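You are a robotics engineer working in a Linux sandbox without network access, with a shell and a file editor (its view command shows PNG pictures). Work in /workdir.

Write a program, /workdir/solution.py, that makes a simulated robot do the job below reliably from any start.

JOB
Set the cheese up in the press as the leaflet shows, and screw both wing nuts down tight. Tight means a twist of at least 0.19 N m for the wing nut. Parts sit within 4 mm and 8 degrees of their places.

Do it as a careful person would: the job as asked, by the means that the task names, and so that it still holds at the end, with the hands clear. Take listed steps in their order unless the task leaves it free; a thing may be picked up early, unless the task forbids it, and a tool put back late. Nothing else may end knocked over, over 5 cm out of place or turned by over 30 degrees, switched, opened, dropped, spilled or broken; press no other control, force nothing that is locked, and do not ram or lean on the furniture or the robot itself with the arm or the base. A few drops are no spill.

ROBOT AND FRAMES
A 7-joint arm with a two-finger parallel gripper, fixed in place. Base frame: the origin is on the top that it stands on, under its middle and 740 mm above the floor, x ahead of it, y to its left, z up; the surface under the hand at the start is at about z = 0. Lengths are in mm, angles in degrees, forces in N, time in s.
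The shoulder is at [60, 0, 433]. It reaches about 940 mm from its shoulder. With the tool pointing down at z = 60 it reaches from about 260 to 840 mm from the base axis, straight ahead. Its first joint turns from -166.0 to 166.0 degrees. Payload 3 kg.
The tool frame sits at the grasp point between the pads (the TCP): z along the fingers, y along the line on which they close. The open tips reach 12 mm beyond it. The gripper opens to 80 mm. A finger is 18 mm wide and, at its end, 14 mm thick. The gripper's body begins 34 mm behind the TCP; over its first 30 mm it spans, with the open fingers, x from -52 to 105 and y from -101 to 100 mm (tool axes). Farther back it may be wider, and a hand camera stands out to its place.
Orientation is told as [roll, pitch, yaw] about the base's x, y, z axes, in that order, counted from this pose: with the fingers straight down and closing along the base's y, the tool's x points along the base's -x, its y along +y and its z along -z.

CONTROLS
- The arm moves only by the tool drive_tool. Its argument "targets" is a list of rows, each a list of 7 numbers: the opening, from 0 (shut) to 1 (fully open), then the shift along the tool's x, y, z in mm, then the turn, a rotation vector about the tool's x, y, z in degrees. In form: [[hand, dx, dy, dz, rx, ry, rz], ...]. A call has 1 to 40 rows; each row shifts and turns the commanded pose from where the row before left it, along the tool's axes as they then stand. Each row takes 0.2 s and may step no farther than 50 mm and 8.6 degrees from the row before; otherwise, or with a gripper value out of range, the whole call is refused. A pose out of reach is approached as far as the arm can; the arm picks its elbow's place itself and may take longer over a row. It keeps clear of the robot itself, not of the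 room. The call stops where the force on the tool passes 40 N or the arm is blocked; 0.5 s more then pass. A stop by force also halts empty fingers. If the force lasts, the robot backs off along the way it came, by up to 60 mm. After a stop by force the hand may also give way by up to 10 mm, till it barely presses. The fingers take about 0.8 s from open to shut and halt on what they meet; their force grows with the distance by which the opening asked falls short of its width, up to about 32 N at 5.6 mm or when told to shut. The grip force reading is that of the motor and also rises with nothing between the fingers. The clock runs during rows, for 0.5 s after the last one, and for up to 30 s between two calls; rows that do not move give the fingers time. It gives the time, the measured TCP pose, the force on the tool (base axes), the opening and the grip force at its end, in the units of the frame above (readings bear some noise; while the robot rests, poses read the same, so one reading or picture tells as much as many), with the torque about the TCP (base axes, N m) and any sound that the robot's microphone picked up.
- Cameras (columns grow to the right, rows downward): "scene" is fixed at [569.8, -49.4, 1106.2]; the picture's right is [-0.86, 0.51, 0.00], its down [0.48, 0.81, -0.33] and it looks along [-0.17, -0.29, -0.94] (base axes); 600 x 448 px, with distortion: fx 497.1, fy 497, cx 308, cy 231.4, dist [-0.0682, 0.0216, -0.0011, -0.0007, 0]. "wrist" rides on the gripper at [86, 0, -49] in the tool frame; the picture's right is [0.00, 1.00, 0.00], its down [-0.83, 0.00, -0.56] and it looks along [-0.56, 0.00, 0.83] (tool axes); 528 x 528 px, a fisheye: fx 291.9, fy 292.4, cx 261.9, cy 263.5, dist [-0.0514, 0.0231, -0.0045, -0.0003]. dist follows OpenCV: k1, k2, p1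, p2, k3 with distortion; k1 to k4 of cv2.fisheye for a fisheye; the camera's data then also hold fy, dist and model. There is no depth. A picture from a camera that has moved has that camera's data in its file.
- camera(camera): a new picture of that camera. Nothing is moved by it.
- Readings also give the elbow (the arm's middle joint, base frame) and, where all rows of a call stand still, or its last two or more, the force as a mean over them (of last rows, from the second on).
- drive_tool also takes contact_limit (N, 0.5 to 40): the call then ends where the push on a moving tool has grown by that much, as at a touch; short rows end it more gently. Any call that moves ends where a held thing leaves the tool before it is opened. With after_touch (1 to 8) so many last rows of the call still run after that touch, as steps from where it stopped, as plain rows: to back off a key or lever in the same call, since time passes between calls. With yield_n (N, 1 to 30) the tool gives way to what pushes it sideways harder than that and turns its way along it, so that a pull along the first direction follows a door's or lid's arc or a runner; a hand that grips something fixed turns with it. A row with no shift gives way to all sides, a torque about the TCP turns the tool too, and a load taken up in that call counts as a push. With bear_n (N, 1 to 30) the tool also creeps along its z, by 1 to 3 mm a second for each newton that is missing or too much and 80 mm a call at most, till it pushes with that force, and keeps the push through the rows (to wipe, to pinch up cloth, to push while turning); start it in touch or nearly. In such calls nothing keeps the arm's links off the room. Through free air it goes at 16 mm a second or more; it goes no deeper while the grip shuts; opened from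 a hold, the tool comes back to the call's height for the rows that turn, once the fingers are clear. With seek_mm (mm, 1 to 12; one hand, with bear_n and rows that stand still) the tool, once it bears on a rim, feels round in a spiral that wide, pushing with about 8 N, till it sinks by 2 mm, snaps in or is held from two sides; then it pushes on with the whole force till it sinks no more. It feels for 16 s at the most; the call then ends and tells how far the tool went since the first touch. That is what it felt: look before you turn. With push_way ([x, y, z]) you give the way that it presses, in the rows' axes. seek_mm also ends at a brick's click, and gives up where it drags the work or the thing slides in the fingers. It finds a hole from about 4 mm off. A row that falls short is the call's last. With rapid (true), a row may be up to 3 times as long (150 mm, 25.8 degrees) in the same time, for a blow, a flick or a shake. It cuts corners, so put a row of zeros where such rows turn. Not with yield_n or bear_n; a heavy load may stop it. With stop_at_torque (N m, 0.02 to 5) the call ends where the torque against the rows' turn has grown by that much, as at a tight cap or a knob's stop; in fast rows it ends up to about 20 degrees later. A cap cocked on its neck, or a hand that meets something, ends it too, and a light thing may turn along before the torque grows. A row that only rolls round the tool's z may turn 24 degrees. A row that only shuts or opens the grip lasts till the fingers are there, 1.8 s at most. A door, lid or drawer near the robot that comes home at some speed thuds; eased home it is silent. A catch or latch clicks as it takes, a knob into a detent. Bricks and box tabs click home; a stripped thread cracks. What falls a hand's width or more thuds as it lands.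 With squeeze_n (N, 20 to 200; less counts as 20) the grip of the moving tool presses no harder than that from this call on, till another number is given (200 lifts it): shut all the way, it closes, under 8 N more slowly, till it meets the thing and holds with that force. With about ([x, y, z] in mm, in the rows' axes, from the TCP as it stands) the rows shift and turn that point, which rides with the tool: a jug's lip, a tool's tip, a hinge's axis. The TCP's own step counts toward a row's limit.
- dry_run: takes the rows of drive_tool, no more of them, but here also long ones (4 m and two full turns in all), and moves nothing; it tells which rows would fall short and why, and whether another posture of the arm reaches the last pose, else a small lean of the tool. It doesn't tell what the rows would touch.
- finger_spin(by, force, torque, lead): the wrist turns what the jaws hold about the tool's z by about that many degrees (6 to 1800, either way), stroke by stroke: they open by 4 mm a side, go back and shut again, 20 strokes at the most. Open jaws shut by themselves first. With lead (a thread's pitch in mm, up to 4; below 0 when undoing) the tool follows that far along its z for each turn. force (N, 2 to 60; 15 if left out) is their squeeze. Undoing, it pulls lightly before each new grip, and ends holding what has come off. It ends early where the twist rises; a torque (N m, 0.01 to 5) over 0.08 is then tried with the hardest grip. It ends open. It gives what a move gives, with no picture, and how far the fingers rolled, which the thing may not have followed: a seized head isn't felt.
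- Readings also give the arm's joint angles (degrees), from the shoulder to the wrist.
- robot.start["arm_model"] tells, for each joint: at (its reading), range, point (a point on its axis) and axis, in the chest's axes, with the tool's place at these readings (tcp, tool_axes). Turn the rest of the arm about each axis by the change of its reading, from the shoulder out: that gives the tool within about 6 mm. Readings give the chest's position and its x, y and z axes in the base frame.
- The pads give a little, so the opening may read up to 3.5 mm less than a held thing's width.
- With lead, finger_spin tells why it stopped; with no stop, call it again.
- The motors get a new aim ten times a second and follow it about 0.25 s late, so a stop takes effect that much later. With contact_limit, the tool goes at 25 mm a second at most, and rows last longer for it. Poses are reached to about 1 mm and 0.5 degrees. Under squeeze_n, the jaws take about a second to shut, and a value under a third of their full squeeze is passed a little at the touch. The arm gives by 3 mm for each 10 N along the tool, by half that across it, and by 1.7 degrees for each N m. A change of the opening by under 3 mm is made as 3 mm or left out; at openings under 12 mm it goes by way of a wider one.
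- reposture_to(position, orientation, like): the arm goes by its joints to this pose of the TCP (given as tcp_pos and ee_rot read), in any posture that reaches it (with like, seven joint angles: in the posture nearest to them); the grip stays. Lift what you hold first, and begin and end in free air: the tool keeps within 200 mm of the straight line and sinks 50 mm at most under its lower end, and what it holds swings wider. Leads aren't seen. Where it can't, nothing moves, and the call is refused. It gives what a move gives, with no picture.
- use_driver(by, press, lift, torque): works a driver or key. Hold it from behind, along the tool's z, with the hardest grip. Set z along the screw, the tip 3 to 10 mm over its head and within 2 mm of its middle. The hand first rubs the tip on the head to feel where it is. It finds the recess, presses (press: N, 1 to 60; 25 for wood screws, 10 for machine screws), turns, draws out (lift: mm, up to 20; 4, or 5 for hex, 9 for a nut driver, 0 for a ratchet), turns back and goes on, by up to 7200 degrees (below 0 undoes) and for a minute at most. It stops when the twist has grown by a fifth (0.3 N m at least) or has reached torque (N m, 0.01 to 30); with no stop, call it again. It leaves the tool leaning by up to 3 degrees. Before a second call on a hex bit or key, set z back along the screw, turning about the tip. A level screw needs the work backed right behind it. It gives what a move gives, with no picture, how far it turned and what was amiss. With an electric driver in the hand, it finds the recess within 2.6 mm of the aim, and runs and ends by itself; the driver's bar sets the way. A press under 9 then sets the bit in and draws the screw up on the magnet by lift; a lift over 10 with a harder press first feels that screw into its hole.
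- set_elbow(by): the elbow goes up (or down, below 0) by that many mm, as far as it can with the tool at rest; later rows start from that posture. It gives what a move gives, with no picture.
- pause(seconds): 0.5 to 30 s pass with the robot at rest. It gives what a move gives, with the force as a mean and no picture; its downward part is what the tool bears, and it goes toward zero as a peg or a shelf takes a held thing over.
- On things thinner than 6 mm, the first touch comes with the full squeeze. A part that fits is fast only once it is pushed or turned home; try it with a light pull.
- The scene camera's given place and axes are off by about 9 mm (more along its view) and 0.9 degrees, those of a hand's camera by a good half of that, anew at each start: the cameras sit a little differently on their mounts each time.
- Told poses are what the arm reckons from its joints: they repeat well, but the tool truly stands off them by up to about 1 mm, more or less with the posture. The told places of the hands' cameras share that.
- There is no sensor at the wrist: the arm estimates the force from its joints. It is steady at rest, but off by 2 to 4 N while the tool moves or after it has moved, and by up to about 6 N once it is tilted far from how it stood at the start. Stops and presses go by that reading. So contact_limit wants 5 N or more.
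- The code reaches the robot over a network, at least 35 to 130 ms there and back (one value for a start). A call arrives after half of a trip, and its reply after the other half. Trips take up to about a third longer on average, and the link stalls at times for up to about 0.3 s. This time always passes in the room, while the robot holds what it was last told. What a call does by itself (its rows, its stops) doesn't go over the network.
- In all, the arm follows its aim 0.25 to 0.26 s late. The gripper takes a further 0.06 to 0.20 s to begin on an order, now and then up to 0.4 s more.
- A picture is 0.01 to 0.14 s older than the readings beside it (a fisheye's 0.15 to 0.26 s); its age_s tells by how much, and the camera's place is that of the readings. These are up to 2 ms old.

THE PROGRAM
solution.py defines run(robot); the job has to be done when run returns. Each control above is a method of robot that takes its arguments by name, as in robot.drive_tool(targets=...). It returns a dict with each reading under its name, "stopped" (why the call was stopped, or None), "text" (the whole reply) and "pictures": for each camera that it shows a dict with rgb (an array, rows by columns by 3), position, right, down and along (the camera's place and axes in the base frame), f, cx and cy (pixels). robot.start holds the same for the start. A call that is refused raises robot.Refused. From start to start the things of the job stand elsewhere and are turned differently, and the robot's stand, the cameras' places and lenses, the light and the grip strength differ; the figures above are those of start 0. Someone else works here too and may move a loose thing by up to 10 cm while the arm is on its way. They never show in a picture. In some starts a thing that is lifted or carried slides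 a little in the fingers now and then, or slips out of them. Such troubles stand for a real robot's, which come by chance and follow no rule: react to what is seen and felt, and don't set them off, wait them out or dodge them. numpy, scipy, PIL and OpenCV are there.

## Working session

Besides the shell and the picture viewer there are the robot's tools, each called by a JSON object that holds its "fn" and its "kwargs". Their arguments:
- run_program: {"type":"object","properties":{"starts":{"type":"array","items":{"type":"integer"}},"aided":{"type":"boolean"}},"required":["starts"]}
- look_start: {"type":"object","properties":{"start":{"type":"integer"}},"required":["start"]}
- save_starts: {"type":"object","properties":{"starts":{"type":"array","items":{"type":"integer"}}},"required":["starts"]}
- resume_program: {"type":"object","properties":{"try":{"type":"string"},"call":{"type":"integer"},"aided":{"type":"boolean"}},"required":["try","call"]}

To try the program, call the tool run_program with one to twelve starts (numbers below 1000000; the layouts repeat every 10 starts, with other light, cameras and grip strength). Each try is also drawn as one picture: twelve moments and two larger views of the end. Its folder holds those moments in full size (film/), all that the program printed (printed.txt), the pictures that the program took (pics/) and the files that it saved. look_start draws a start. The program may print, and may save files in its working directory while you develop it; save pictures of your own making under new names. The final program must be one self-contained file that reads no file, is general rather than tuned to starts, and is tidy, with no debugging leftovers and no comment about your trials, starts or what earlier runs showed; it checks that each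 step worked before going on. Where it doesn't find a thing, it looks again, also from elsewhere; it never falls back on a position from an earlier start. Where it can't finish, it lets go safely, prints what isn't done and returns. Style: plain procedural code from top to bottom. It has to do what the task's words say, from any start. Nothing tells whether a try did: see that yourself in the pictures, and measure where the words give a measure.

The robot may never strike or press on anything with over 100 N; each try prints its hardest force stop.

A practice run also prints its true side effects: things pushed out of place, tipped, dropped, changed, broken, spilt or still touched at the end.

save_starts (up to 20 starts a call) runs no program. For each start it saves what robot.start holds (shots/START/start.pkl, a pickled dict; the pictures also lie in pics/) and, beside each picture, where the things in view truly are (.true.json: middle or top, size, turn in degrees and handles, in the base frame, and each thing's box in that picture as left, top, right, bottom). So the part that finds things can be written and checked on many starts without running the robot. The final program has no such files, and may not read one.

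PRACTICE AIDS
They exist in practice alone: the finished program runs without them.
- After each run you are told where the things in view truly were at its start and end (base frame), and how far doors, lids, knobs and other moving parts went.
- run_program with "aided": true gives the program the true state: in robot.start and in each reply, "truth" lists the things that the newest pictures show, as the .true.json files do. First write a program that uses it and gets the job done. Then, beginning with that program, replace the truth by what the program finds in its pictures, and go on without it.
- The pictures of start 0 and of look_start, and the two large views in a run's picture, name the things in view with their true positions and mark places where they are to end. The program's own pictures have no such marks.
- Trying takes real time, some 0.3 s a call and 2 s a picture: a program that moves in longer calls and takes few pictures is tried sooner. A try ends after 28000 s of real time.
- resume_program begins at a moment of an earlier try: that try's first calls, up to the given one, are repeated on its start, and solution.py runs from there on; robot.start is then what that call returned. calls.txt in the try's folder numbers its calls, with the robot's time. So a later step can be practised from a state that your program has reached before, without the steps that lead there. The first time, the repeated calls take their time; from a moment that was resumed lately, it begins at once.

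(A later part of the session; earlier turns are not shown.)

```bash
cd /workdir/dev; ls; wc -l p[0-9]_*.py; cat mk.sh; cat p0_head.py p1_arm.py
```

```text
base.py
cal9.npy
cam.py
devhook.py
drop1.py
e1.py
e10.py
e11.py
e2.py
e3.py
e4.py
e5.py
e6.py
e7.py
e8.py
e9.py
empty.py
fit0.py
g1.py
g2.py
g3.py
k2.py
kin.py
lg.sh
mk.sh
mont.py
nutfit.py
off.py
old1
p0_head.py
p1_arm.py
p2_see.py
p3_find.py
p4_track.py
p5_parts.py
p6_nuts.py
p7_run.py
rings.py
s1.py
t1.py
t10.py
t11.py
t12.py
t13.py
t14.py
t15.py
t16.py
t17.py
t18.py
t19.py
t2.py
t20.py
t21.py
t22.py
t23.py
t24.py
t25.py
t3.py
t4.py
t5.py
t6.py
t7.py
t8.py
t9.py
  194 p0_head.py
  281 p1_arm.py
  261 p2_see.py
  182 p3_find.py
  158 p4_track.py
  348 p5_parts.py
  120 p6_nuts.py
   42 p7_run.py
 1586 total
#!/bin/bash
cd /workdir/dev; cat p[0-9]_*.py devhook.py "$@" > ../solution.py; python3 -m py_compile ../solution.py
"""Set the cheese up in the press and screw both wing nuts down.

The leaflet's order: whey pan between the pins, mould in the pan, follower on
the curd, bar over both rods, a spring on each rod, a wing nut on each rod.
Lengths are in mm, angles in degrees; poses are 4 x 4 matrices in the base frame.
"""
import contextlib
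import functools
import itertools

import cv2
import numpy as np
from scipy.fft import fft2, ifft2
from scipy.optimize import least_squares
from scipy.sparse.csgraph import shortest_path
from scipy.spatial.transform import Rotation

# ---------------------------------------------------------------- the things

DECK = 32.0
ROD_X = 100.0
ROD_TOP = 220.0
BOARD_TOP = 10.0
PAN_FLOOR = 4.0
CURD_TOP = 52.0
CLUTTER = 45.0
UPRIGHT = 7.0

# A tube is (x, y, inner radius, outer radius, bottom, top); a box is (x, y,
# half length, half width, bottom, top). A thing's origin is under its middle.
TUBES = {
    "press": [(x, 0, 0, 5, DECK, ROD_TOP) for x in (-ROD_X, ROD_X)]
    + [(x, y, 0, 3.8, DECK, 44) for x in (-52.9, 52.9) for y in (-52.9, 52.9)],
    "pan": [(0, 0, 66.6, 68.3, 0.5, 20), (0, 0, 0, 66.6, 0.5, PAN_FLOOR)],
    "mould": [(0, 0, 49.5, 52.7, 0, 85), (0, 0, 0, 59.5, 0, 4), (0, 0, 0, 49.5, 0, CURD_TOP)],
    "follower": [(0, 0, 0, 47, 0.5, 14), (0, 0, 0, 18.8, 14, 60)],
    "spring": [(0, 0, 6.4, 12, 0, 36)],
    "nut": [(0, 0, 5, 10.5, 0, 14)],
    "cheese": [(0, 0, 0, 50, 3, 41)],
}
BOXES = {
    "press": [(0, 0, 129.3, 84.5, 0, DECK - 1)],
    "bar": [(0, 0, 124.8, 20.8, 0, 24)],
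    "board": [(0, 0, 85, 60, 0, BOARD_TOP)],
    "nut": [(x, 0, 8, 2.3, 8, 26) for x in (-18, 18)],
    "stand": [(-15, 47, 175, 175, 65, 100), (10, 0, 125, 100, 100, 240), (-140, 160, 30, 30, 100, 1200)],
    "leaflet": [(0, 24 * i - 84, 210, 12, 0, 33 * (i + 1)) for i in range(8)],
}
ROUND = ("pan", "mould", "follower", "spring", "cheese")

# The height of a part's foot in its place, and the height from which it is led straight down.
SEATS = {"pan": (DECK, 50), "mould": (DECK + PAN_FLOOR, 60), "follower": (DECK + PAN_FLOOR + CURD_TOP, 127),
         "bar": (148, ROD_TOP + 4), "spring": (172, ROD_TOP + 4), "nut": (209, ROD_TOP + 4)}

state = {}  # the robot, its last readings and what it holds
world = {}  # the pose of every thing that has been seen and is not in the hand


class Trouble(Exception):
    """A step did not go as it should."""


# ---------------------------------------------------------------- geometry

def pose(xyz=(0, 0, 0), yaw=0.0, pitch=0.0, roll=0.0):
    frame = np.eye(4)
    frame[:3, :3] = Rotation.from_euler("xyz", [roll, pitch, yaw], degrees=True).as_matrix()
    frame[:3, 3] = xyz
    return frame


DOWN = np.diag([-1.0, 1.0, -1.0, 1.0])
inverse = np.linalg.inv


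def hand_pose(xyz, yaw, lean=0.0):
    """Fingers down, the camera behind as seen along yaw; lean tips the fingers forward."""
    return pose(xyz, yaw, -lean) @ DOWN


def nudge(change):
    """The pose of a shift and a rotation vector."""
    frame = np.eye(4)
    frame[:3, :3] = cv2.Rodrigues(np.radians(change[3:]))[0]
    frame[:3, 3] = change[:3]
    return frame


def shifted(frame, by):
    return pose(by) @ frame


def raised(frame, by):
    return shifted(frame, (0, 0, by))


def carry(frame, points):
    return np.asarray(points, float) @ frame[:3, :3].T + frame[:3, 3]


def heading(vector):
    return np.degrees(np.arctan2(vector[1], vector[0]))


def unit(angle):
    angle = np.radians(angle)
    return np.stack([np.cos(angle), np.sin(angle), 0 * angle], -1)


def wrap(angle, period=360.0):
    return (angle + period / 2) % period - period / 2


def tilt_of(frame):
    return np.degrees(np.arccos(np.clip(frame[2, 2], -1, 1)))


def turn_between(a, b):
    return np.degrees(Rotation.from_matrix(a[:3, :3].T @ b[:3, :3]).as_rotvec())


def angle_between(a, b):
    return np.linalg.norm(turn_between(a, b))


def distance_between(a, b):
    return np.linalg.norm(a[:3, 3] - b[:3, 3])


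def poses_between(a, b, step):
    """The straight way from one pose to another, in even steps."""
    shift, turn = b[:3, 3] - a[:3, 3], turn_between(a, b)
    count = int(max(np.linalg.norm(shift) / step, np.linalg.norm(turn) / min(8.0, step / 2))) + 1
    return [shifted(a @ nudge(np.r_[0, 0, 0, part * turn]), part * shift) for part in np.linspace(0, 1, count + 1)]


def kind_of(name):
    return name.split()[0]


def spun(kind, frame, angle):
    """The same pose of a thing, with its frame spun about its axis by as much of angle as its shape allows."""
    return frame @ pose(yaw=angle if kind in ROUND else 180 * round(angle / 180))


def distance_to(kind, points):
    """Signed distance of points, given in a thing's own frame, from that thing."""
    best = np.full(points.shape[:-1], np.inf)
    x, y, z = np.moveaxis(points, -1, 0)
    gaps = [[abs(x - cx) - a, abs(y - cy) - b, np.maximum(z0 - z, z - z1)]
            for cx, cy, a, b, z0, z1 in BOXES.get(kind, [])]
    for cx, cy, inner, outer, z0, z1 in TUBES.get(kind, []):
        r = np.hypot(x - cx, y - cy)
        gaps.append([np.maximum(r - outer, inner - r if inner else -outer), np.maximum(z0 - z, z - z1)])
    for gap in map(np.array, gaps):
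        best = np.minimum(best, np.linalg.norm(np.maximum(gap, 0), axis=0) + np.minimum(gap.max(0), 0))
    return best


def segment(a, b, spacing):
    """Points along a straight edge, each followed by the edge's direction."""
    a, b = np.array(a, float), np.array(b, float)
    length = np.linalg.norm(b - a)
    count = max(2, int(length / spacing))
    steps = (np.arange(count)[:, None] + 0.5) / count
    return np.c_[a + steps * (b - a), np.tile((b - a) / length, (count, 1))]


def ring(x, y, z, radius, spacing):
    count = max(16, int(2 * np.pi * radius / spacing))
    angles = np.arange(count) * 360.0 / count
    return np.c_[[x, y, z] + radius * unit(angles), unit(angles + 90)]


def rectangle(x, y, a, b, z, spacing):
    corners = [(x + a, y + b, z), (x - a, y + b, z), (x - a, y - b, z), (x + a, y - b, z)]
    return np.vstack([segment(corners[i - 1], corners[i], spacing) for i in range(4)])


@functools.cache
def hull_points(kind):
    edges = [ring(x, y, z, r, 10) for x, y, _, r, *ends in TUBES.get(kind, []) for z in ends]
    edges += [rectangle(x, y, a, b, z, 10) for x, y, a, b, *ends in BOXES.get(kind, []) for z in ends]
    return np.vstack(edges)[:, :3]


def middle_of(kind):
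    return np.array([0, 0, hull_points(kind)[:, 2].max() / 2])


def bottom_of(kind, frame):
    return carry(frame, hull_points(kind))[:, 2].min()


# ---------------------------------------------------------------- the arm

# Balls (x, y, z, radius) that fill the hand, its camera and the last link, in tool axes.
HAND_BALLS = np.array(
    [(0, y, -55, 22) for y in range(-81, 82, 18)]
    + [(0, y, -80, 30) for y in range(-75, 76, 25)]
    + [(-38, 0, -58, 18), (-38, 0, -84, 18), (92, 0, -62, 21), (58, 0, -77, 12), (0, -75, -138, 28)]
    + [(0, 0, z, 47) for z in (-140, -180, -220, -255)], float)
# Balls of the wrist and forearm: (back along the forearm, along joint 6's axis, radius).
ARM_BALLS = np.array([(0, 0, 50), (0, 55, 52), (60, 80, 42), (120, 85, 42), (180, 55, 50),
                      (240, 10, 58), (310, 0, 60)], float)
LIMIT_MARGIN = np.array([5, 5, 5, 1.5, 5, 2, 6])
LONGEST_LEG = np.array([25, 25, 25, 25, 25, 25, 90])


def arm_at(joints):
    """A point and the axis of every joint, and the tool's pose."""
    model = state["arm"]
    turn, shift = np.eye(3), state["chest"]
    points, axes = [], []
    for axis, point, angle in zip(model["axis"], model["point"], np.radians(joints - model["at"])):
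        points.append(turn @ point + shift)
        axes.append(turn @ axis)
        step = cv2.Rodrigues(axis * angle)[0]
        shift = shift + turn @ (point - step @ point)
        turn = turn @ step
    tool = np.eye(4)
    tool[:3, :3] = turn @ model["tool_axes"].T
    tool[:3, 3] = turn @ model["tcp"] + shift
    return np.array(points), np.array(axes), tool


def joint_limits():
    """Limits a little inside the true ones, which also keep the elbow up, bent and near the arm's plane."""
    low, high = state["arm"]["range"].T + [LIMIT_MARGIN, -LIMIT_MARGIN]
    low[1:4], high[2] = (-55, -65, 36), 65
    return low, high


def joints_for(target, seed):
    """Joint angles near seed that put the tool at target, or None."""
    low, high = joint_limits()
    stiffness = np.array([0.002, 0.002, 0.02, 0.002, 0.02, 0.002, 0.002])
    joints = np.clip(seed, low, high)
    for _ in range(40):
        points, axes, tool = arm_at(joints)
        twist = cv2.Rodrigues(target[:3, :3] @ tool[:3, :3].T)[0].ravel()
        error = np.r_[target[:3, 3] - tool[:3, 3], 200 * twist]
        jacobian = np.radians(np.r_[np.cross(axes, tool[:3, 3] - points).T, 200 * axes.T])
        push = jacobian.T @ error + stiffness ** 2 * (seed - joints)
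        normal = jacobian.T @ jacobian + np.diag(stiffness ** 2 + 1e-5 * error @ error)
        step = np.linalg.solve(normal, push)
        free = ~(((joints <= low) & (step < 0)) | ((joints >= high) & (step > 0)))
        step[:] = 0
        step[free] = np.linalg.solve(normal[np.ix_(free, free)], push[free])
        joints = np.clip(joints + step * min(1, 20 / (abs(step).max() + 1e-9)), low, high)
        if abs(step).max() < 0.02:
            break
    return joints if np.linalg.norm(error) < 0.5 else None


def from_shoulder(xyz):
    """Level distance and bearing of a point from the shoulder."""
    offset = np.asarray(xyz)[:2] - state["arm"]["point"][0][:2]
    return np.linalg.norm(offset), heading(offset)


def polar(distance, bearing, z):
    return np.r_[state["arm"]["point"][0][:2], z] + distance * unit(bearing)


def posture_for(target, folded=False):
    """Joint angles for a pose, elbow up. Folded, the hand hangs inside the wrist: for near things."""
    distance, bearing = from_shoulder(target[:3, 3])
    roll = bearing - heading(target[:3, 1]) + 90
    if folded:
        seed = [bearing + 5, 25, 10, 155, 150, -5, roll - 150]
    else:
        seed = [bearing, 25, 0, np.interp(distance, [300, 800], [160, 70]), 0, 25, roll]
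    seed[6] = wrap(seed[6] + 45) - 45
    return joints_for(target, np.array(seed, float))


def room_at(points, ignore=()):
    """How far each point is from the nearest known thing."""
    return np.min([distance_to(kind_of(name), carry(inverse(frame), points))
                   for name, frame in world.items() if name not in ignore], axis=0)


def room_for(joints, opening, ignore=(), grip=None, floor=-5.0):
    """The distances of the arm's parts, and of what it holds, from the things around and from a floor."""
    points, axes, tool = arm_at(joints)
    fingers = [(0, side * (opening / 2 + out), z, 9)
               for side in (-1, 1) for out, z in ((6, 3), (9, -12), (16, -26))]
    balls = np.r_[HAND_BALLS, fingers]
    centres = np.r_[carry(tool, balls[:, :3]),
                    points[5] - ARM_BALLS[:, :1] * axes[4] + ARM_BALLS[:, 1:2] * axes[5]]
    radii = np.r_[balls[:, 3], ARM_BALLS[:, 2]]
    if grip:
        load = carry(tool @ grip[1], hull_points(kind_of(grip[0])))
        centres, radii = np.r_[centres, load], np.r_[radii, np.zeros(len(load))]
    return np.minimum(room_at(centres, ignore), centres[:, 2] - floor) - radii


def clearance(joints):
    return room_for(joints, state["gap"], grip=state["grip"], floor=CLUTTER).min()


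def swing_is_clear(a, b, margin):
    return all(clearance(joints) >= margin for joints in np.linspace(a, b, int(abs(b - a).max() / 2.5) + 2))


def way_is_clear(poses):
    """Whether the hand can carry its load straight from each of these poses to the next."""
    joints = state["joints"]
    for a, b in zip(poses, poses[1:]):
        for hand in poses_between(a, b, 20):
            joints = joints_for(hand, joints)
            if joints is None or room_for(joints, state["gap"], grip=state["grip"], floor=0).min() < 6:
                return False
    return True


def stops_near(joints):
    """Postures above and beside a given one, from which the way may be clear."""
    tool = arm_at(joints)[2]
    distance, bearing = from_shoulder(tool[:3, 3])
    z = tool[2, 3]
    if abs(joints[4]) > 60:
        stops = [posture_for(hand_pose(polar(225, bearing, 215), bearing + 180), folded=True)]
        for reach, height in ((max(distance, 312), 200), (312, 345), (290, 430)):
            above = hand_pose(polar(reach, bearing, height), bearing - joints[6])
            stops.append(joints_for(above, np.array([bearing, 0, 0, 160, 0, 30, joints[6]])))
        return stops
    reach = np.clip(distance, 312, 760)
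    places = [(reach, 0, height) for height in (z + 50, z + 110, 345) if z < height <= 345]
    places.append((np.clip(distance, 290, 700), 0, 430))
    if state["grip"] and z < 250:
        places += [(reach, side * np.degrees(170 / reach), z + up) for side in (-1, 1) for up in (0, 70)]
    stops = []
    for reach, aside, height in places:
        above = pose(yaw=aside) @ tool
        above[:3, 3] = polar(reach, bearing + aside, height)
        stops.append(joints_for(above, joints + [aside, 0, 0, 0, 0, 0, 0]))
    return stops


def shortest_route(stops, margin):
    """The cheapest chain of clear swings from the first of these postures to the second, or None."""
    at_ends = min(margin, clearance(stops[0]) - 1.5, clearance(stops[1]) - 1.5)
    stops = np.array(stops[:2] + [joints for joints in stops[2:] if clearance(joints) > margin])
    heights = np.array([arm_at(joints)[2][2, 3] for joints in stops])
    cost = abs(stops[:, None] - stops).max(2) + 25 + heights * (0.2 if state["grip"] else 0)
    is_clear = functools.cache(lambda a, b: swing_is_clear(stops[a], stops[b], at_ends if min(a, b) < 2 else margin))
    while True:
        before = shortest_path(cost, indices=0, return_predecessors=True)[1]
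        if before[1] < 0:
            return None
        route = [1]
        while route[0]:
            route.insert(0, before[route[0]])
        blocked_leg = next((leg for leg in zip(route, route[1:]) if not is_clear(*leg)), None)
        if not blocked_leg:
            return list(stops[route[1:]])
        cost[blocked_leg] = np.inf


def route_to(goal):
    """Postures to swing through, ending with goal, that keep clear of everything known."""
    ends = [state["joints"], goal]
    stops = [joints for end in ends for joints in stops_near(end) if joints is not None]
    scatter = state["dice"].normal(0, (15, 15, 20, 8, 35, 20, 35), (60, 1, 7))
    others = list(np.clip(ends + scatter, *joint_limits()).reshape(-1, 7))
    for via, margin in ((stops, 20), (stops, 10), (stops + others[:40], 10), (stops + others, 6)):
        route = shortest_route(ends + via, margin)
        if route:
            return route
    raise Trouble("no clear way for the arm")


# ---------------------------------------------------------------- moving

def note(reply):
    roll, pitch, yaw = reply["ee_rot"]
    state.update(tool=pose(reply["tcp_pos"], yaw, pitch, roll) @ DOWN, gap=reply["finger_gap"],
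                 joints=np.array(reply["joint angles"], float), force=np.array(reply["contact_force"]),
                 torque=np.array(reply["torque"]))
    return reply


def holds():
    return 0.4 * state["width"] < state["gap"] < 1.15 * state["width"] + 2


def drive(rows, **options):
    """Run rows of (shift, turn) with the present opening. Returns why it stopped, or None."""
    rows = [[state["opening"] / 80] + [float(v) for v in row] for row in rows]
    for first in range(0, len(rows), 40):
        stopped = note(state["robot"].drive_tool(targets=rows[first:first + 40], **options))["stopped"]
        if state["grip"] and not holds():
            raise Trouble(f"the {kind_of(state['grip'][0])} slipped out of the fingers")
        if stopped:
            return stopped
    return None


STILL = [0.0] * 6


def rows_to(target, step):
    poses = poses_between(state["tool"], target, step)
    return [np.r_[(inverse(a) @ b)[:3, 3], turn_between(a, b)] for a, b in zip(poses, poses[1:])]


def move(target, step=25.0):
    """Go straight to a pose through free air."""
    stopped = drive(rows_to(target, step))
    if stopped or distance_between(state["tool"], target) > 6:
        raise Trouble(f"the hand did not get to its place ({stopped})")


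def move_exactly(target, step=25.0):
    move(target, step)
    for _ in range(3):
        if distance_between(state["tool"], target) < 0.3 and angle_between(state["tool"], target) < 0.2:
            break
        drive(rows_to(target, step) + [STILL])


def feel_to(target, step=2.0):
    """Go slowly toward a pose; True if something was touched on the way. An early touch is felt twice."""
    touch = np.full(3, np.inf)
    for _ in range(4):
        if not drive(rows_to(target, step), contact_limit=7.0):
            return False
        here = state["tool"][:3, 3]
        if np.linalg.norm(here - target[:3, 3]) < 8 or np.linalg.norm(here - touch) < 2.5:
            break
        touch = here
    return True


def set_opening(width):
    state["opening"] = float(np.clip(width, 0, 80))
    drive([STILL])


def swing(goal):
    """Go by the joints, in legs so short that the arm keeps to the planned way."""
    legs = int((abs(goal - state["joints"]) / LONGEST_LEG).max()) + 1
    for joints in np.linspace(state["joints"], goal, legs + 1)[1:]:
        tool = arm_at(joints)[2]
        angles = Rotation.from_matrix((tool @ DOWN)[:3, :3]).as_euler("xyz", degrees=True)
        try:
            reply = state["robot"].reposture_to(position=tool[:3, 3].tolist(), orientation=angles.tolist(),
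                                                like=joints.tolist())
        except state["robot"].Refused as refusal:
            raise Trouble(f"the arm cannot swing there ({refusal})")
        if note(reply)["stopped"]:
            raise Trouble(f"the arm was stopped on its way ({reply['stopped']})")


def travel(goal):
    """Take the arm to the joint angles goal, round everything in the way."""
    if goal is None:
        raise Trouble("a place is out of reach")
    for joints in route_to(goal):
        swing(joints)


def begin(robot):
    world.clear()
    world["stand"] = pose()
    state.clear()
    state.update(robot=robot, opening=80.0, grip=None, mount=np.eye(4), lost={}, dice=np.random.default_rng(0),
                 arm={key: np.array(value, float) for key, value in robot.start["arm_model"].items()},
                 chest=np.array(robot.start["chest position"], float))
    state["arm"]["axis"] /= np.linalg.norm(state["arm"]["axis"], axis=1)[:, None]
    note(robot.start)
```

```bash
cd /workdir/dev; cat p2_see.py
```

```text
# ---------------------------------------------------------------- seeing

def view_of(reply, camera):
    view = dict(reply["pictures"][camera])
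    view["told"] = np.eye(4)
    view["told"][:3] = np.array([view["right"], view["down"], view["along"], view["position"]], float).T
    view["image"] = cv2.GaussianBlur(view["rgb"].astype(np.float32), (0, 0), 0.6)
    view.update(on_hand=camera == "wrist", tool=state["tool"], gap=state["gap"])
    return view


def look(camera="wrist"):
    """Take a picture with the arm at rest."""
    note(state["robot"].pause(seconds=0.5))
    return view_of(state["robot"].camera(camera=camera), camera)


def camera_of(view, mount=None):
    if not view["on_hand"]:
        return view["told"]
    return view["told"] @ (state["mount"] if mount is None else mount)


def project(view, points, mount=None):
    camera = camera_of(view, mount)
    x, y, z = np.moveaxis((points - camera[:3, 3]) @ camera[:3, :3], -1, 0)
    k = view["dist"]
    if view["model"] == "fisheye":
        r = np.hypot(x, y) + 1e-9
        angle = np.minimum(np.arctan2(r, z), 1.5)
        scale = angle * np.polyval([k[3], k[2], k[1], k[0], 1], angle ** 2) / r
        u, v = x * scale, y * scale
    else:
        x, y = (np.clip(c / np.maximum(z, 1), -1.2, 1.2) for c in (x, y))
        r = x * x + y * y
        scale = np.polyval([k[4], k[1], k[0], 1], r)
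        u = x * scale + 2 * k[2] * x * y + k[3] * (r + 2 * x * x)
        v = y * scale + 2 * k[3] * x * y + k[2] * (r + 2 * y * y)
    return np.stack([view["f"] * u + view["cx"], view["fy"] * v + view["cy"]], -1)


def sample(image, pixels):
    pixels = pixels.astype(np.float32)
    return cv2.remap(image, pixels[..., 0], pixels[..., 1], cv2.INTER_LINEAR)


def blocked(points, eye, boxes, tubes, shrink=0.4):
    """Which of the sight lines from the points to the eye pass through these solids."""
    ray = eye - points + 1e-9
    hit = np.zeros(points.shape[:-1], bool)
    for x, y, a, b, z0, z1 in boxes:
        low, high = np.array([x - a, y - b, z0]) + shrink, np.array([x + a, y + b, z1]) - shrink
        t0, t1 = (low - points) / ray, (high - points) / ray
        hit |= np.maximum(np.minimum(t0, t1).max(-1), 0) < np.minimum(np.maximum(t0, t1).min(-1), 1)
    for x, y, inner, outer, z0, z1 in tubes:
        t0, t1 = ((z - points[..., 2]) / ray[..., 2] for z in (z0 + shrink, z1 - shrink))
        first, last = np.maximum(np.minimum(t0, t1), 0), np.minimum(np.maximum(t0, t1), 1)
        flat, way = points[..., :2] - (x, y), ray[..., :2]
        nearest = np.clip(-(flat * way).sum(-1) / (way * way).sum(-1), first, last)
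        near, r0, r1 = (np.linalg.norm(flat + t[..., None] * way, axis=-1) for t in (nearest, first, last))
        hit |= (first < last) & (near < outer - shrink) & (np.maximum(r0, r1) > inner + shrink)
    return hit


def in_sight(view, points, things):
    """Which points lie in the picture, hidden neither by the hand nor by any of the things."""
    pixels = project(view, points)
    size = np.array(view["rgb"].shape[1::-1])
    seen = ((pixels > 4) & (pixels < size - 5)).all(-1)
    eye = camera_of(view)[:3, 3]
    solids = [(frame, BOXES.get(kind_of(name), []), TUBES.get(kind_of(name), []))
              for name, frame in things.items() if name != "leaflet"]
    if view["on_hand"]:
        seen &= np.linalg.norm(pixels - (view["cx"], view["cy"]), axis=-1) < 284
        half = view["gap"] / 2
        hand = [(0, 0, 25, 105, -110, -31)]
        for side in (-1, 1):
            hand += [(0, side * (half + 8), 10, 7.5, -12, 13), (0, side * (half + 17), 13, 14, -36, -8)]
        solids.append((view["tool"], hand, []))
    for frame, boxes, tubes in solids:
        back = inverse(frame)
        seen &= ~blocked(carry(back, points), carry(back, eye), boxes, tubes)
    return seen


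LEAFLET = np.array([(-210, -96, 0), (210, -96, 0), (210, 96, 265), (-210, 96, 265)])
WING = [(9, 3.5), (21.8, 9), (25.8, 20), (22.5, 27), (15, 26.2), (8, 14)]
NUT_PARTS = [np.vstack([ring(0, 0, 0, 12, 3), ring(0, 0, 14, 9.5, 3)])[:, :3]] + [
    np.array([(side * x, y, z) for x, z in WING for y in (-2.25, 2.25)]) for side in (-1, 1)]


def silhouette(parts, eye):
    """The outer contour, seen from eye, of a thing that is made of convex parts."""
    axes = np.linalg.svd(eye[None])[2]

    def flat(points):
        local = (points - eye) @ axes.T
        return (100 * local[:, 1:] / local[:, :1]).astype(np.float32)

    loops = [part[cv2.convexHull(flat(part), returnPoints=False)[:, 0]] for part in parts]
    edges = []
    for loop in loops:
        edge = np.vstack([segment(a, b, 1.2) for a, b in zip(loop, np.roll(loop, 1, 0))])
        others = [flat(other) for other in loops if other is not loop]
        edges.append(edge[[all(cv2.pointPolygonTest(other, tuple(spot), True) < -0.3 for other in others)
                           for spot in flat(edge[:, :3])]])
    return np.vstack(edges)


def outline(kind, eye):
    """The edges of a thing that stand out when seen from eye: points, each with its direction."""
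    edges = []

    def rim(x, y, z, radius, facing, spacing):
        """facing: 1 keeps the half toward the eye, -1 the other half, 0 all of it."""
        edge = ring(x, y, z, radius, spacing)
        outward = (edge[:, :2] - (x, y)) / radius
        edges.append(edge[facing * ((eye[:2] - edge[:, :2]) * outward).sum(1) >= 0])

    def flanks(x, y, radius, z0, z1, spacing):
        reach = np.linalg.norm(eye[:2] - (x, y))
        if reach > 1.5 * radius:
            for side in (-1, 1):
                foot = (x, y, 0) + radius * unit(heading(eye[:2] - (x, y))
                                                 + side * np.degrees(np.arccos(radius / reach)))
                edges.append(segment(foot + (0, 0, z0), foot + (0, 0, z1), spacing))

    if kind in ("press", "bar", "board"):
        _, _, a, b, _, top = BOXES[kind][0]
        edge = rectangle(0, 0, a, b, top, 6 if kind == "press" else 3)
        outward = np.c_[edge[:, 4], -edge[:, 3]]
        if kind == "press":
            edge[((eye[:2] - edge[:, :2]) * outward).sum(1) > 0, 2] = 0
        edges.append(edge)
    if kind == "press":
        for x in (-ROD_X, ROD_X):
            flanks(x, 0, 5, 60, ROD_TOP - 4, 6)
            rim(x, 0, ROD_TOP - 0.7, 4.8, -1, 1.5)
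    elif kind == "bar":
        for x in (-ROD_X, ROD_X):
            rim(x, 0, 24, 6, 0, 1)
    elif kind == "spring":
        for z, facing in ((36, -1 if eye[2] > 36 else 1), (0, -1 if eye[2] < 0 else 1)):
            rim(0, 0, z, 12, facing, 0.8)
            if facing < 0 and abs(eye[2] - z) > 0.25 * np.linalg.norm(eye[:2]):
                rim(0, 0, z, 6.4, 0, 0.8)
        flanks(0, 0, 12, 0, 36, 0.8)
    elif kind == "pan":
        rim(0, 0, 20, 68.3, -1, 4)
        rim(0, 0, 0, 68.3, 1, 4)
        rim(0, 0, 4.2, 64.8, -1, 4)
        flanks(0, 0, 68.3, 0, 20, 4)
    elif kind == "mould":
        rim(0, 0, 85, 52.7, -1, 3.5)
        rim(0, 0, 85, 49.5, 1, 3.5)
        rim(0, 0, 0, 59.5, 1, 3.5)
        flanks(0, 0, 52.7, 30, 85, 3.5)
    elif kind == "follower":
        rim(0, 0, 60, 18.8, 0, 2)
        rim(0, 0, 14, 47, 0, 3)
        rim(0, 0, 1, 47, 1, 3)
        flanks(0, 0, 18.8, 18, 58, 3)
    elif kind == "cheese":
        rim(0, 0, 41, 50, -1, 4)
        rim(0, 0, 3, 50, 1, 4)
    elif kind == "nut":
        edges.append(silhouette(NUT_PARTS, eye))
    elif kind == "leaflet":
        edges += [segment(a, b, 10) for a, b in zip(LEAFLET, np.roll(LEAFLET, 1, 0))]
    return np.vstack(edges)


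def visible_edges(name, frame, view):
    edges = outline(kind_of(name), carry(inverse(frame), camera_of(view)[:3, 3]))
    things = {**world, name: frame}
    if kind_of(name) == "nut":
        del things[name]
    if state["grip"] and state["grip"][0] != name:
        things[state["grip"][0]] = view["tool"] @ state["grip"][1]
    return edges[in_sight(view, carry(frame, edges[:, :3]), things)]


def edge_profiles(view, frame, edges, offsets):
    """Where the edges fall in the picture, their normals, and the contrast at offsets along those."""
    pixels = project(view, carry(frame, edges[:, :3]))
    along = project(view, carry(frame, edges[:, :3] + 0.2 * edges[:, 3:])) - pixels
    along /= np.linalg.norm(along, axis=1)[:, None] + 1e-9
    normal = np.c_[-along[:, 1], along[:, 0]]
    spots = pixels[:, None] + offsets[:, None] * normal[:, None]
    step = sum(sign * sample(view["image"], spots + (sign * 0.5 * normal + aside * along)[:, None])
               for sign in (-1, 1) for aside in (-1, 0, 1))
    return pixels, normal, np.linalg.norm(step, axis=2) / 3


def match_edges(view, frame, edges, reach):
    """The picture's edge next to each edge point: its place, its normal and whether there is one."""
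    offsets = np.arange(-reach - 0.5, reach + 0.6, 0.5)
    pixels, normal, contrast = edge_profiles(view, frame, edges, offsets)
    peak = (contrast[:, 1:-1] >= contrast[:, :-2]) & (contrast[:, 1:-1] > contrast[:, 2:])
    best = np.argmax(peak * contrast[:, 1:-1] * np.exp(-0.5 * (offsets[1:-1] / reach) ** 2), axis=1)
    rows = np.arange(len(edges))
    before, top, after = (contrast[rows, best + i] for i in range(3))
    offset = offsets[best + 1] + 0.25 * np.clip((before - after) / (before - 2 * top + after - 1e-9), -1, 1)
    return pixels + offset[:, None] * normal, normal, peak[rows, best] & (top > 6)


# How far (x, y, z, and turns about them) a pose may be expected to lie from its first guess.
STANDING = (20, 20, 0, 0, 0, 10)
FREE = (8, 8, 8, 8, 8, 8)


def fit(name, guess, views, spread=STANDING, reaches=(5, 3, 2, 1.5), pivot=None, near=None, calibrate=False):
    """Fit a thing's outline to the pictures. Returns its pose and the share of edge points that agree.

    The spread is counted in the axes of pivot, or of the thing. With near, only the edges close to
    that point of the thing count. With calibrate, the wrist camera's place on its mount is fitted too.
    """
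    spread = np.r_[spread, np.array([8, 8, 8, 1, 1, 0]) * calibrate]
    spread[5] *= kind_of(name) not in ROUND
    pivot = guess if pivot is None else pivot
    from_pivot, first_mount = inverse(pivot) @ guess, state["mount"]

    def poses(values):
        return pivot @ nudge(spread[:6] * values[:6]) @ from_pivot, first_mount @ nudge(spread[6:] * values[6:])

    def misfit(values, matches):
        frame, mount = poses(values)
        return np.concatenate([((project(view, carry(frame, points), mount) - spots) * normal).sum(1)
                               for view, points, spots, normal in matches] + [0.5 * values])

    frame, change, share = guess, np.zeros(12), 0.0
    for reach in reaches:
        matches, count = [], 0
        for view in views:
            edges = visible_edges(name, frame, view)
            if near is not None:
                edges = edges[np.linalg.norm(edges[:, :3] - near, axis=1) < 45]
            count += len(edges)
            if len(edges):
                spots, normal, found = match_edges(view, frame, edges, reach)
                matches.append((view, edges[found, :3], spots[found], normal[found]))
        if sum(len(match[1]) for match in matches) < 10:
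            return guess, 0.0
        result = least_squares(misfit, change, args=(matches,), loss="cauchy", f_scale=max(0.4, reach / 4),
                               max_nfev=25)
        change = result.x
        frame, state["mount"] = poses(change)
        share = (abs(result.fun[:-12]) < 0.8).sum() / max(count, 50 if near is None else 15)
    return frame, share


def fit_near(name, guess, views, spread, pivot=None):
    """The best of several fits, begun to all sides of the guess."""
    pivot = guess if pivot is None else pivot
    starts = [np.zeros(6)] + [side * 0.8 * step for step in np.diag(spread) if step.max() > 2 for side in (-1, 1)]
    fits = [fit(name, pivot @ nudge(start) @ inverse(pivot) @ guess, views, spread, reaches, pivot)
            for start in starts for reaches in ((3, 2, 1.5), (10, 6, 4, 2.5, 1.5))]
    return max(fits, key=lambda found: found[1] - 0.005 * (angle_between(guess, found[0])
                                                           + distance_between(guess, found[0])))
```

```bash
cd /workdir/dev; cat p3_find.py p4_track.py
```

```text
# ---------------------------------------------------------------- finding

# A thing's tint, as the logarithms of red over green and of blue over green.
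TINTS = {"press": (0.38, -0.3), "pan": (0.04, -0.04), "mould": (0, -0.07), "follower": (0.09, -0.27),
         "bar": (0.46, -0.4), "board": (0.42, -0.38), "leaflet": (0, -0.05), "spring": (-0.42, 0.5),
         "nut": (0.42, -0.65), "cheese": (0.15, -0.58)}
TABLE_TINT = np.array([0.14, -0.22])
# The share of its outline that has to agree with the picture for a thing to count as seen.
SURE = {"press": 0.42, "pan": 0.5, "mould": 0.45, "follower": 0.55, "bar": 0.55, "board": 0.5,
        "leaflet": 0.3, "spring": 0.5, "nut": 0.5, "cheese": 0.45}


def tint_of(colours):
    logs = np.log(colours + 8)
    return logs[..., ::2] - logs[..., 1:2]


def stencil(kind):
    """The level edges by which a thing is searched for, the search's cell size and its step of turn."""
    if kind == "press":
        return [rectangle(0, 0, 129.3, 84.5, 31, 3), rectangle(0, 0, 129.3, 84.5, 0, 6)], 4, 3
    if kind == "bar":
        return [rectangle(0, 0, 124.8, 20.8, 24, 4)] + [ring(x, 0, 24, 6, 1) for x in (-ROD_X, ROD_X)], 2.5, 2
    if kind == "board":
        return [rectangle(0, 0, 85, 60, BOARD_TOP - 2, 3)], 3, 3
    if kind == "leaflet":
        return [segment(*LEAFLET[:2], 8)] + [segment((x, -77, 28), (x, -57, 28), 1.5) for x in (-210, 210)], 4, 2
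    if kind == "nut":
        wings = [rectangle(x, 0, 7, 2.3, 22, 1.5) for x in (-19, 19)]
        return [ring(0, 0, 14, 9.5, 2), ring(0, 0, 0, 12, 3)] + wings, 1, 8
    rings = {"pan": [(20, 67.5)], "mould": [(85, 52), (0, 59.5)], "follower": [(14, 47), (60, 18.8)],
             "spring": [(36, 12), (36, 6.4)], "cheese": [(41, 50), (3, 50)]}[kind]
    return [ring(0, 0, z, radius, radius / 16) for z, radius in rings], min(2.5, rings[0][1] / 10), 360


def edge_map(kind, view, points):
    """Edges next to a thing's tint on a level grid, as complex numbers of twice the normal's angle."""
    seen = cv2.erode(in_sight(view, points, {}).astype(np.uint8), np.ones((5, 5)))
    image = cv2.GaussianBlur(sample(view["image"], project(view, points)), (0, 0), 0.8)
    alike = np.exp(-((tint_of(image) - TINTS[kind]) ** 2).sum(2) / 0.2 ** 2)
    slope = cv2.Sobel(image, -1, 1, 0) + 1j * cv2.Sobel(image, -1, 0, 1)
    edges = (slope ** 2).sum(2) / ((abs(slope) ** 2).sum(2) + 80.0 ** 2)
    return (seen * cv2.dilate(cv2.blur(alike, (3, 3)), np.ones((7, 7))) * edges).astype(np.complex64)


def level_grid(kind, radius, cell):
    """A grid about the origin, wide enough for a thing anywhere within radius."""
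    half = int((radius + np.linalg.norm(hull_points(kind), axis=1).max()) / cell) + 3
    steps = (np.arange(cv2.getOptimalDFTSize(2 * half)) - half) * cell
    return np.stack(np.broadcast_arrays(steps, steps[:, None], 0), -1)


def spectrum(points, directions, grid):
    """The filter that sums an edge map along these edges."""
    marks = np.zeros(grid.shape[:2], np.complex64)
    spots = np.round(points / (grid[0, 1, 0] - grid[0, 0, 0])).astype(int) % len(grid)
    np.add.at(marks, (spots[:, 1], spots[:, 0]), -np.exp(2j * np.arctan2(directions[:, 1], directions[:, 0])))
    return fft2(marks).conj()


def peaks(trials, grid, radius, count, apart):
    """The best poses and their scores, from trials of a pose and its scores when shifted over the grid."""
    best, winner, poses = np.zeros(grid.shape[:2]), np.zeros(grid.shape[:2], int), []
    for frame, score in trials:
        winner[score > best] = len(poses)
        best = np.maximum(best, score)
        poses.append(frame)
    best[np.linalg.norm(grid, axis=2) > radius] = 0
    found = []
    for _ in range(count):
        spot = np.unravel_index(best.argmax(), best.shape)
        found.append((shifted(poses[winner[spot]], grid[spot]), best[spot]))
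        best[np.linalg.norm(grid - grid[spot], axis=2) < apart] = 0
    return found


def upright_trials(kind, views, around, grid):
    """Scores of a thing that stands at the height of around, in each of its turns."""
    edges, _, step = stencil(kind)
    edges = np.vstack(edges)
    layers = {z: fft2(sum(edge_map(kind, view, grid + around + (0, 0, z)) for view in views))
              for z in set(edges[:, 2])}
    for turn in range(0, 360 if kind == "leaflet" else 180, step):
        points, directions = (carry(pose(yaw=turn), part) for part in (edges[:, :3], edges[:, 3:]))
        total = sum(layer * spectrum(points[edges[:, 2] == z], directions[edges[:, 2] == z], grid)
                    for z, layer in layers.items())
        yield pose(around, turn), ifft2(total).real / len(edges)


def attitudes(kind):
    """The ways in which a part may lie after a fall."""
    if kind == "bar":
        return [pose(yaw=yaw, pitch=pitch) for yaw in range(0, 180, 3) for pitch in (-12, 0, 12)]
    tilts = {"spring": (45, 90), "nut": (40, 90, 121), "follower": (15, 30, 45)}.get(kind, (12, 24))
    upright = [pose(yaw=yaw) for yaw in range(0, 180, 10 if kind == "nut" else 180)]
    return upright + [pose(yaw=yaw, roll=tilt) for tilt in tilts for yaw in range(0, 360, 30 if tilt < 60 else 10)]


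def fallen_trials(kind, views, around, grid, heights):
    """Scores of a part whose middle is near around and at one of the heights, in each of its attitudes."""
    layers = {z: [fft2(edge_map(kind, view, grid + (*around[:2], z))) for view in views] for z in heights}
    for attitude in attitudes(kind):
        frame = attitude @ pose(-middle_of(kind))
        filters, count = [], 0
        for view in views:
            eye = camera_of(view)[:3, 3] - around
            edges = outline(kind, carry(inverse(frame), eye))
            ends = carry(frame, [edges[:, :3], edges[:, :3] + edges[:, 3:]])
            cast = eye + (ends - eye) * eye[2] / (eye[2] - ends[..., 2:])
            filters.append(spectrum(cast[0], cast[1] - cast[0], grid))
            count += len(edges)
        for z in heights:
            if z + bottom_of(kind, frame) > -10:
                total = sum(layer * one for layer, one in zip(layers[z], filters))
                yield shifted(frame, (*around[:2], z)), ifft2(total).real / count


def tint_at(views, frame, edges):
    points = carry(frame, edges[:, :3])
    tints = np.vstack([tint_of(sample(view["image"], project(view, points)[None])[0])[in_sight(view, points, {})]
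                       for view in views])
    return np.median(tints, axis=0) if len(tints) > 10 else np.full(2, np.nan)


def stands_out(kind, frame, views):
    """Whether a straight-edged thing at this pose differs in tint from the table round it as it should."""
    if kind == "leaflet":
        inside, outside = segment((-200, -88, 11), (200, 0, 132), 8), segment((-200, -115, 0), (200, -115, 0), 8)
    elif kind in ("press", "bar", "board"):
        _, _, a, b, _, top = BOXES[kind][0]
        inside, outside = rectangle(0, 0, a - 8, b - 8, top, 8), rectangle(0, 0, a + 25, b + 25, 0, 8)
    else:
        return True
    inside, outside = tint_at(views, frame, inside), tint_at(views, frame, outside)
    contrast = TINTS[kind] - TABLE_TINT
    return (inside - outside) @ contrast > 0.5 * contrast @ contrast and abs(outside - TABLE_TINT).max() < 0.2


def is_free(name, frame):
    """Whether a thing at this pose would be clear of all the other things."""
    body = carry(frame, hull_points(kind_of(name)) * 0.86 + (0, 0, 3))
    return room_at(body, ignore=[name] + riders_of(name)).min() > -1


def riders_of(name):
    """The things that stand on the press or on the peg board."""
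    if name not in ("press", "board") or name not in world:
        return []
    return [other for other, frame in world.items() if other != name and frame[2, 3] > 5
            and distance_to(name, carry(inverse(world[name]), np.r_[frame[:2, 3], 5])) < 0]


def find(name, views, around, radius):
    """Search the pictures for an upright thing at the height of around. Returns its pose, or None."""
    kind, found = kind_of(name), []
    cell = stencil(kind)[1]
    grid = level_grid(kind, radius, cell)
    for guess, score in peaks(upright_trials(kind, views, np.asarray(around, float), grid), grid, radius, 5, 10 * cell):
        if score > 0.1 and is_free(name, guess) and stands_out(kind, guess, views):
            frame, share = fit(name, guess, views)
            if share > SURE[kind]:
                found.append((score * share, frame))
    return max(found, key=lambda entry: entry[0])[1] if found else None


def find_fallen(name, views, around, radius):
    """Search the pictures for a part that may lie in any way and on anything. Returns its pose, or None."""
    kind, found = kind_of(name), []
    middle, cell = middle_of(kind), stencil(kind)[1]
    wide, close = level_grid(kind, radius, cell), level_grid(kind, 25, cell)
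    heights = np.arange(10, max(135, SEATS[kind][0] + 40), 15)
    for rough, _ in peaks(fallen_trials(kind, views, np.r_[around[:2], 30], wide, heights), wide, radius, 6, 25):
        centre = carry(rough, middle)
        trials = fallen_trials(kind, views, centre, close, centre[2] + np.arange(-18, 19, 6))
        for guess, score in peaks(trials, close, 25, 3, 4):
            if score > 0.15:
                frame, share = fit(name, guess, views, FREE, pivot=guess @ pose(middle))
                if share > SURE[kind] and is_free(name, frame) and bottom_of(kind, frame) > -8:
                    found.append((score * share, frame))
    return max(found, key=lambda entry: entry[0])[1] if found else None


# ---------------------------------------------------------------- keeping track

def settle(name, frame):
    """Note an upright thing's new pose; what stands on it has gone along."""
    if name in world:
        frame = spun(kind_of(name), frame, heading(world[name][:3, 0]) - heading(frame[:3, 0]))
        for rider in riders_of(name):
            world[rider] = frame @ inverse(world[name]) @ world[rider]
    world[name] = frame


def recognise(name, views, around, radius):
    frame = find(name, views, around, radius)
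    if frame is not None:
        settle(name, frame)
    return frame is not None


def forget(name):
    if name in world:
        state["lost"][name] = world.pop(name)[:3, 3]


def ground_at(place):
    """The height of what a thing at this place would stand on."""
    for name, top in (("board", BOARD_TOP), ("press", DECK)):
        if name in world and distance_to(name, carry(inverse(world[name]), np.r_[place[:2], 5])) < 0:
            return top
    return 0.0


def on_table(place, margin):
    """Whether a place lies among the things on the table, or at most margin outside them."""
    return cv2.pointPolygonTest(state["table"], tuple(place[:2]), True) > -margin


def look_round(place):
    """Pictures of a place from three sides, each from the lowest spot above it that has room for the arm."""
    distance, bearing = from_shoulder(place)
    views = []
    for turn in (0, 85, 170):
        goals = (posture_for(hand_pose(polar(np.clip(distance, 315, 680), bearing, z), bearing + turn))
                 for z in (210, 250, 290, 330, 380))
        travel(next((q for q in goals if q is not None and clearance(q) > 20), None))
        views.append(look())
    return views


def circle_press():
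    """Four pictures from above the press that together show the whole work place."""
    middle = pose(world["press"][:3, 3], from_shoulder(world["press"][:3, 3])[1])
    views = []
    for yaw, place in ((0, (20, 40, 320)), (-85, (40, 0, 300)), (90, (-40, 20, 290)), (170, (-70, -20, 290))):
        travel(posture_for(middle @ hand_pose(place, yaw)))
        views.append(look())
    return views


def rise_to(height):
    move(raised(state["tool"], max(0, height - state["tool"][2, 3])))


def find_press():
    """Find the press, and by it the wrist camera's true place. Returns the pictures taken round it."""
    hints = [find("press", [view_of(state["robot"].start, camera)], polar(400, 0, 0), 700)
             for camera in ("wrist", "scene")]
    rise_to(320)
    places = [hint[:3, 3] for hint in hints if hint is not None] + [polar(450, way, 0) for way in (-20, 30, -60)]
    for place in places:
        distance, bearing = from_shoulder(place)
        travel(posture_for(hand_pose(polar(np.clip(distance, 400, 550), bearing, 340), bearing)))
        frame = find("press", [look()], place, 400)
        if frame is not None:
            world["press"] = spun("press", frame, wrap(from_shoulder(frame[:3, 3])[1] - heading(frame[:3, 0])))
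            views = circle_press()
            world["press"], share = fit("press", world["press"], views, reaches=(12, 8, 5, 3, 2, 1.5), calibrate=True)
            if share > 0.6:
                return views
            del world["press"]
            state["mount"] = np.eye(4)
    raise Trouble("the press was not found")


def search_board():
    """Look for the peg board and for the springs and nuts on it."""
    press = world["press"][:3, 3]
    bearing = from_shoulder(press)[1]
    places = [world["board"][:3, 3]] if "board" in world else []
    for place in places + [polar(300, bearing + aside, 0) for aside in (40, -40)]:
        views = look_round(place)
        if recognise("board", views, place, 250):
            for name in ("spring 1", "spring 2", "nut 1", "nut 2"):
                recognise(name, views, raised(world["board"], BOARD_TOP)[:3, 3], 90)
            return


def survey():
    """Find the press, the parts and the things to keep clear of."""
    views = find_press()
    for name in ("mould", "follower", "pan", "bar", "board", "leaflet"):
        recognise(name, views, world["press"][:3, 3], 600)
    if "leaflet" not in world:
        recognise("leaflet", [look("scene")], world["press"][:3, 3], 600)
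    if "bar" in world:
        for name in ("cheese 1", "cheese 2"):
            recognise(name, views, world["bar"][:3, 3], 400)
    search_board()
    state["table"] = cv2.convexHull(np.float32([frame[:2, 3] for frame in world.values()]))


def search_for(name):
    """Look for a part where it was last seen, and then all over the table."""
    kind = kind_of(name)
    last = state["lost"].get(name, world.get("board" if kind in ("spring", "nut") else "press", world["press"])[:3, 3])
    bearing = from_shoulder(world["press"][:3, 3])[1]
    places = [polar(distance, bearing + np.degrees(aside / distance), 0)
              for distance in (280, 500, 720) for aside in (-250, 0, 250)]
    for place in [last] + sorted(places, key=lambda other: np.linalg.norm(other - last)):
        views = look_round(place)
        if "board" in world and np.linalg.norm(place - world["board"][:3, 3]) < 200:
            recognise("board", views, world["board"][:3, 3], 140)
        frame = find_fallen(name, views, place, 180)
        if frame is not None:
            foot = frame[:3, 3]
            level = ground_at(foot) if foot[2] < ground_at(foot) + 5 else foot[2]
            world[name] = pose((*foot[:2], level), heading(frame[:3, 0])) if tilt_of(frame) < UPRIGHT else frame
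            return
    raise Trouble(f"the {kind} was not found")


def is_still_there(name):
    """Look at a part from close by and note its pose. A part that has been moved is forgotten."""
    views, was = [look()], world[name]
    if tilt_of(was) > UPRIGHT or not recognise(name, views, was[:3, 3], 140):
        world[name], share = fit_near(name, was, views, (3, 3, 0, 0, 0, 2), pose(was[:3, 3]))
        if share < 0.75 * SURE[kind_of(name)]:
            forget(name)
            return False
    if distance_between(world[name], was) > 7 or angle_between(world[name], was) > 10:
        forget(name)
    return name in world


def check_press(view):
    """The press's pose as this picture shows it. If in doubt, look again from above."""
    was = world["press"]
    frame, share = fit("press", was, [view], (3, 3, 0, 0, 0, 1))
    if share > 0.45 and np.linalg.norm((frame - was) * (100, 0, 0, 1)) < 4:
        return frame
    rise_to(320)
    if not recognise("press", [look()], was[:3, 3], 200):
        raise Trouble("the press is not seen")
    if np.linalg.norm((world["press"] - was) * (100, 0, 0, 1)) > 3:
        raise Trouble("the press has been moved")
    settle("press", was)
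    return was
```

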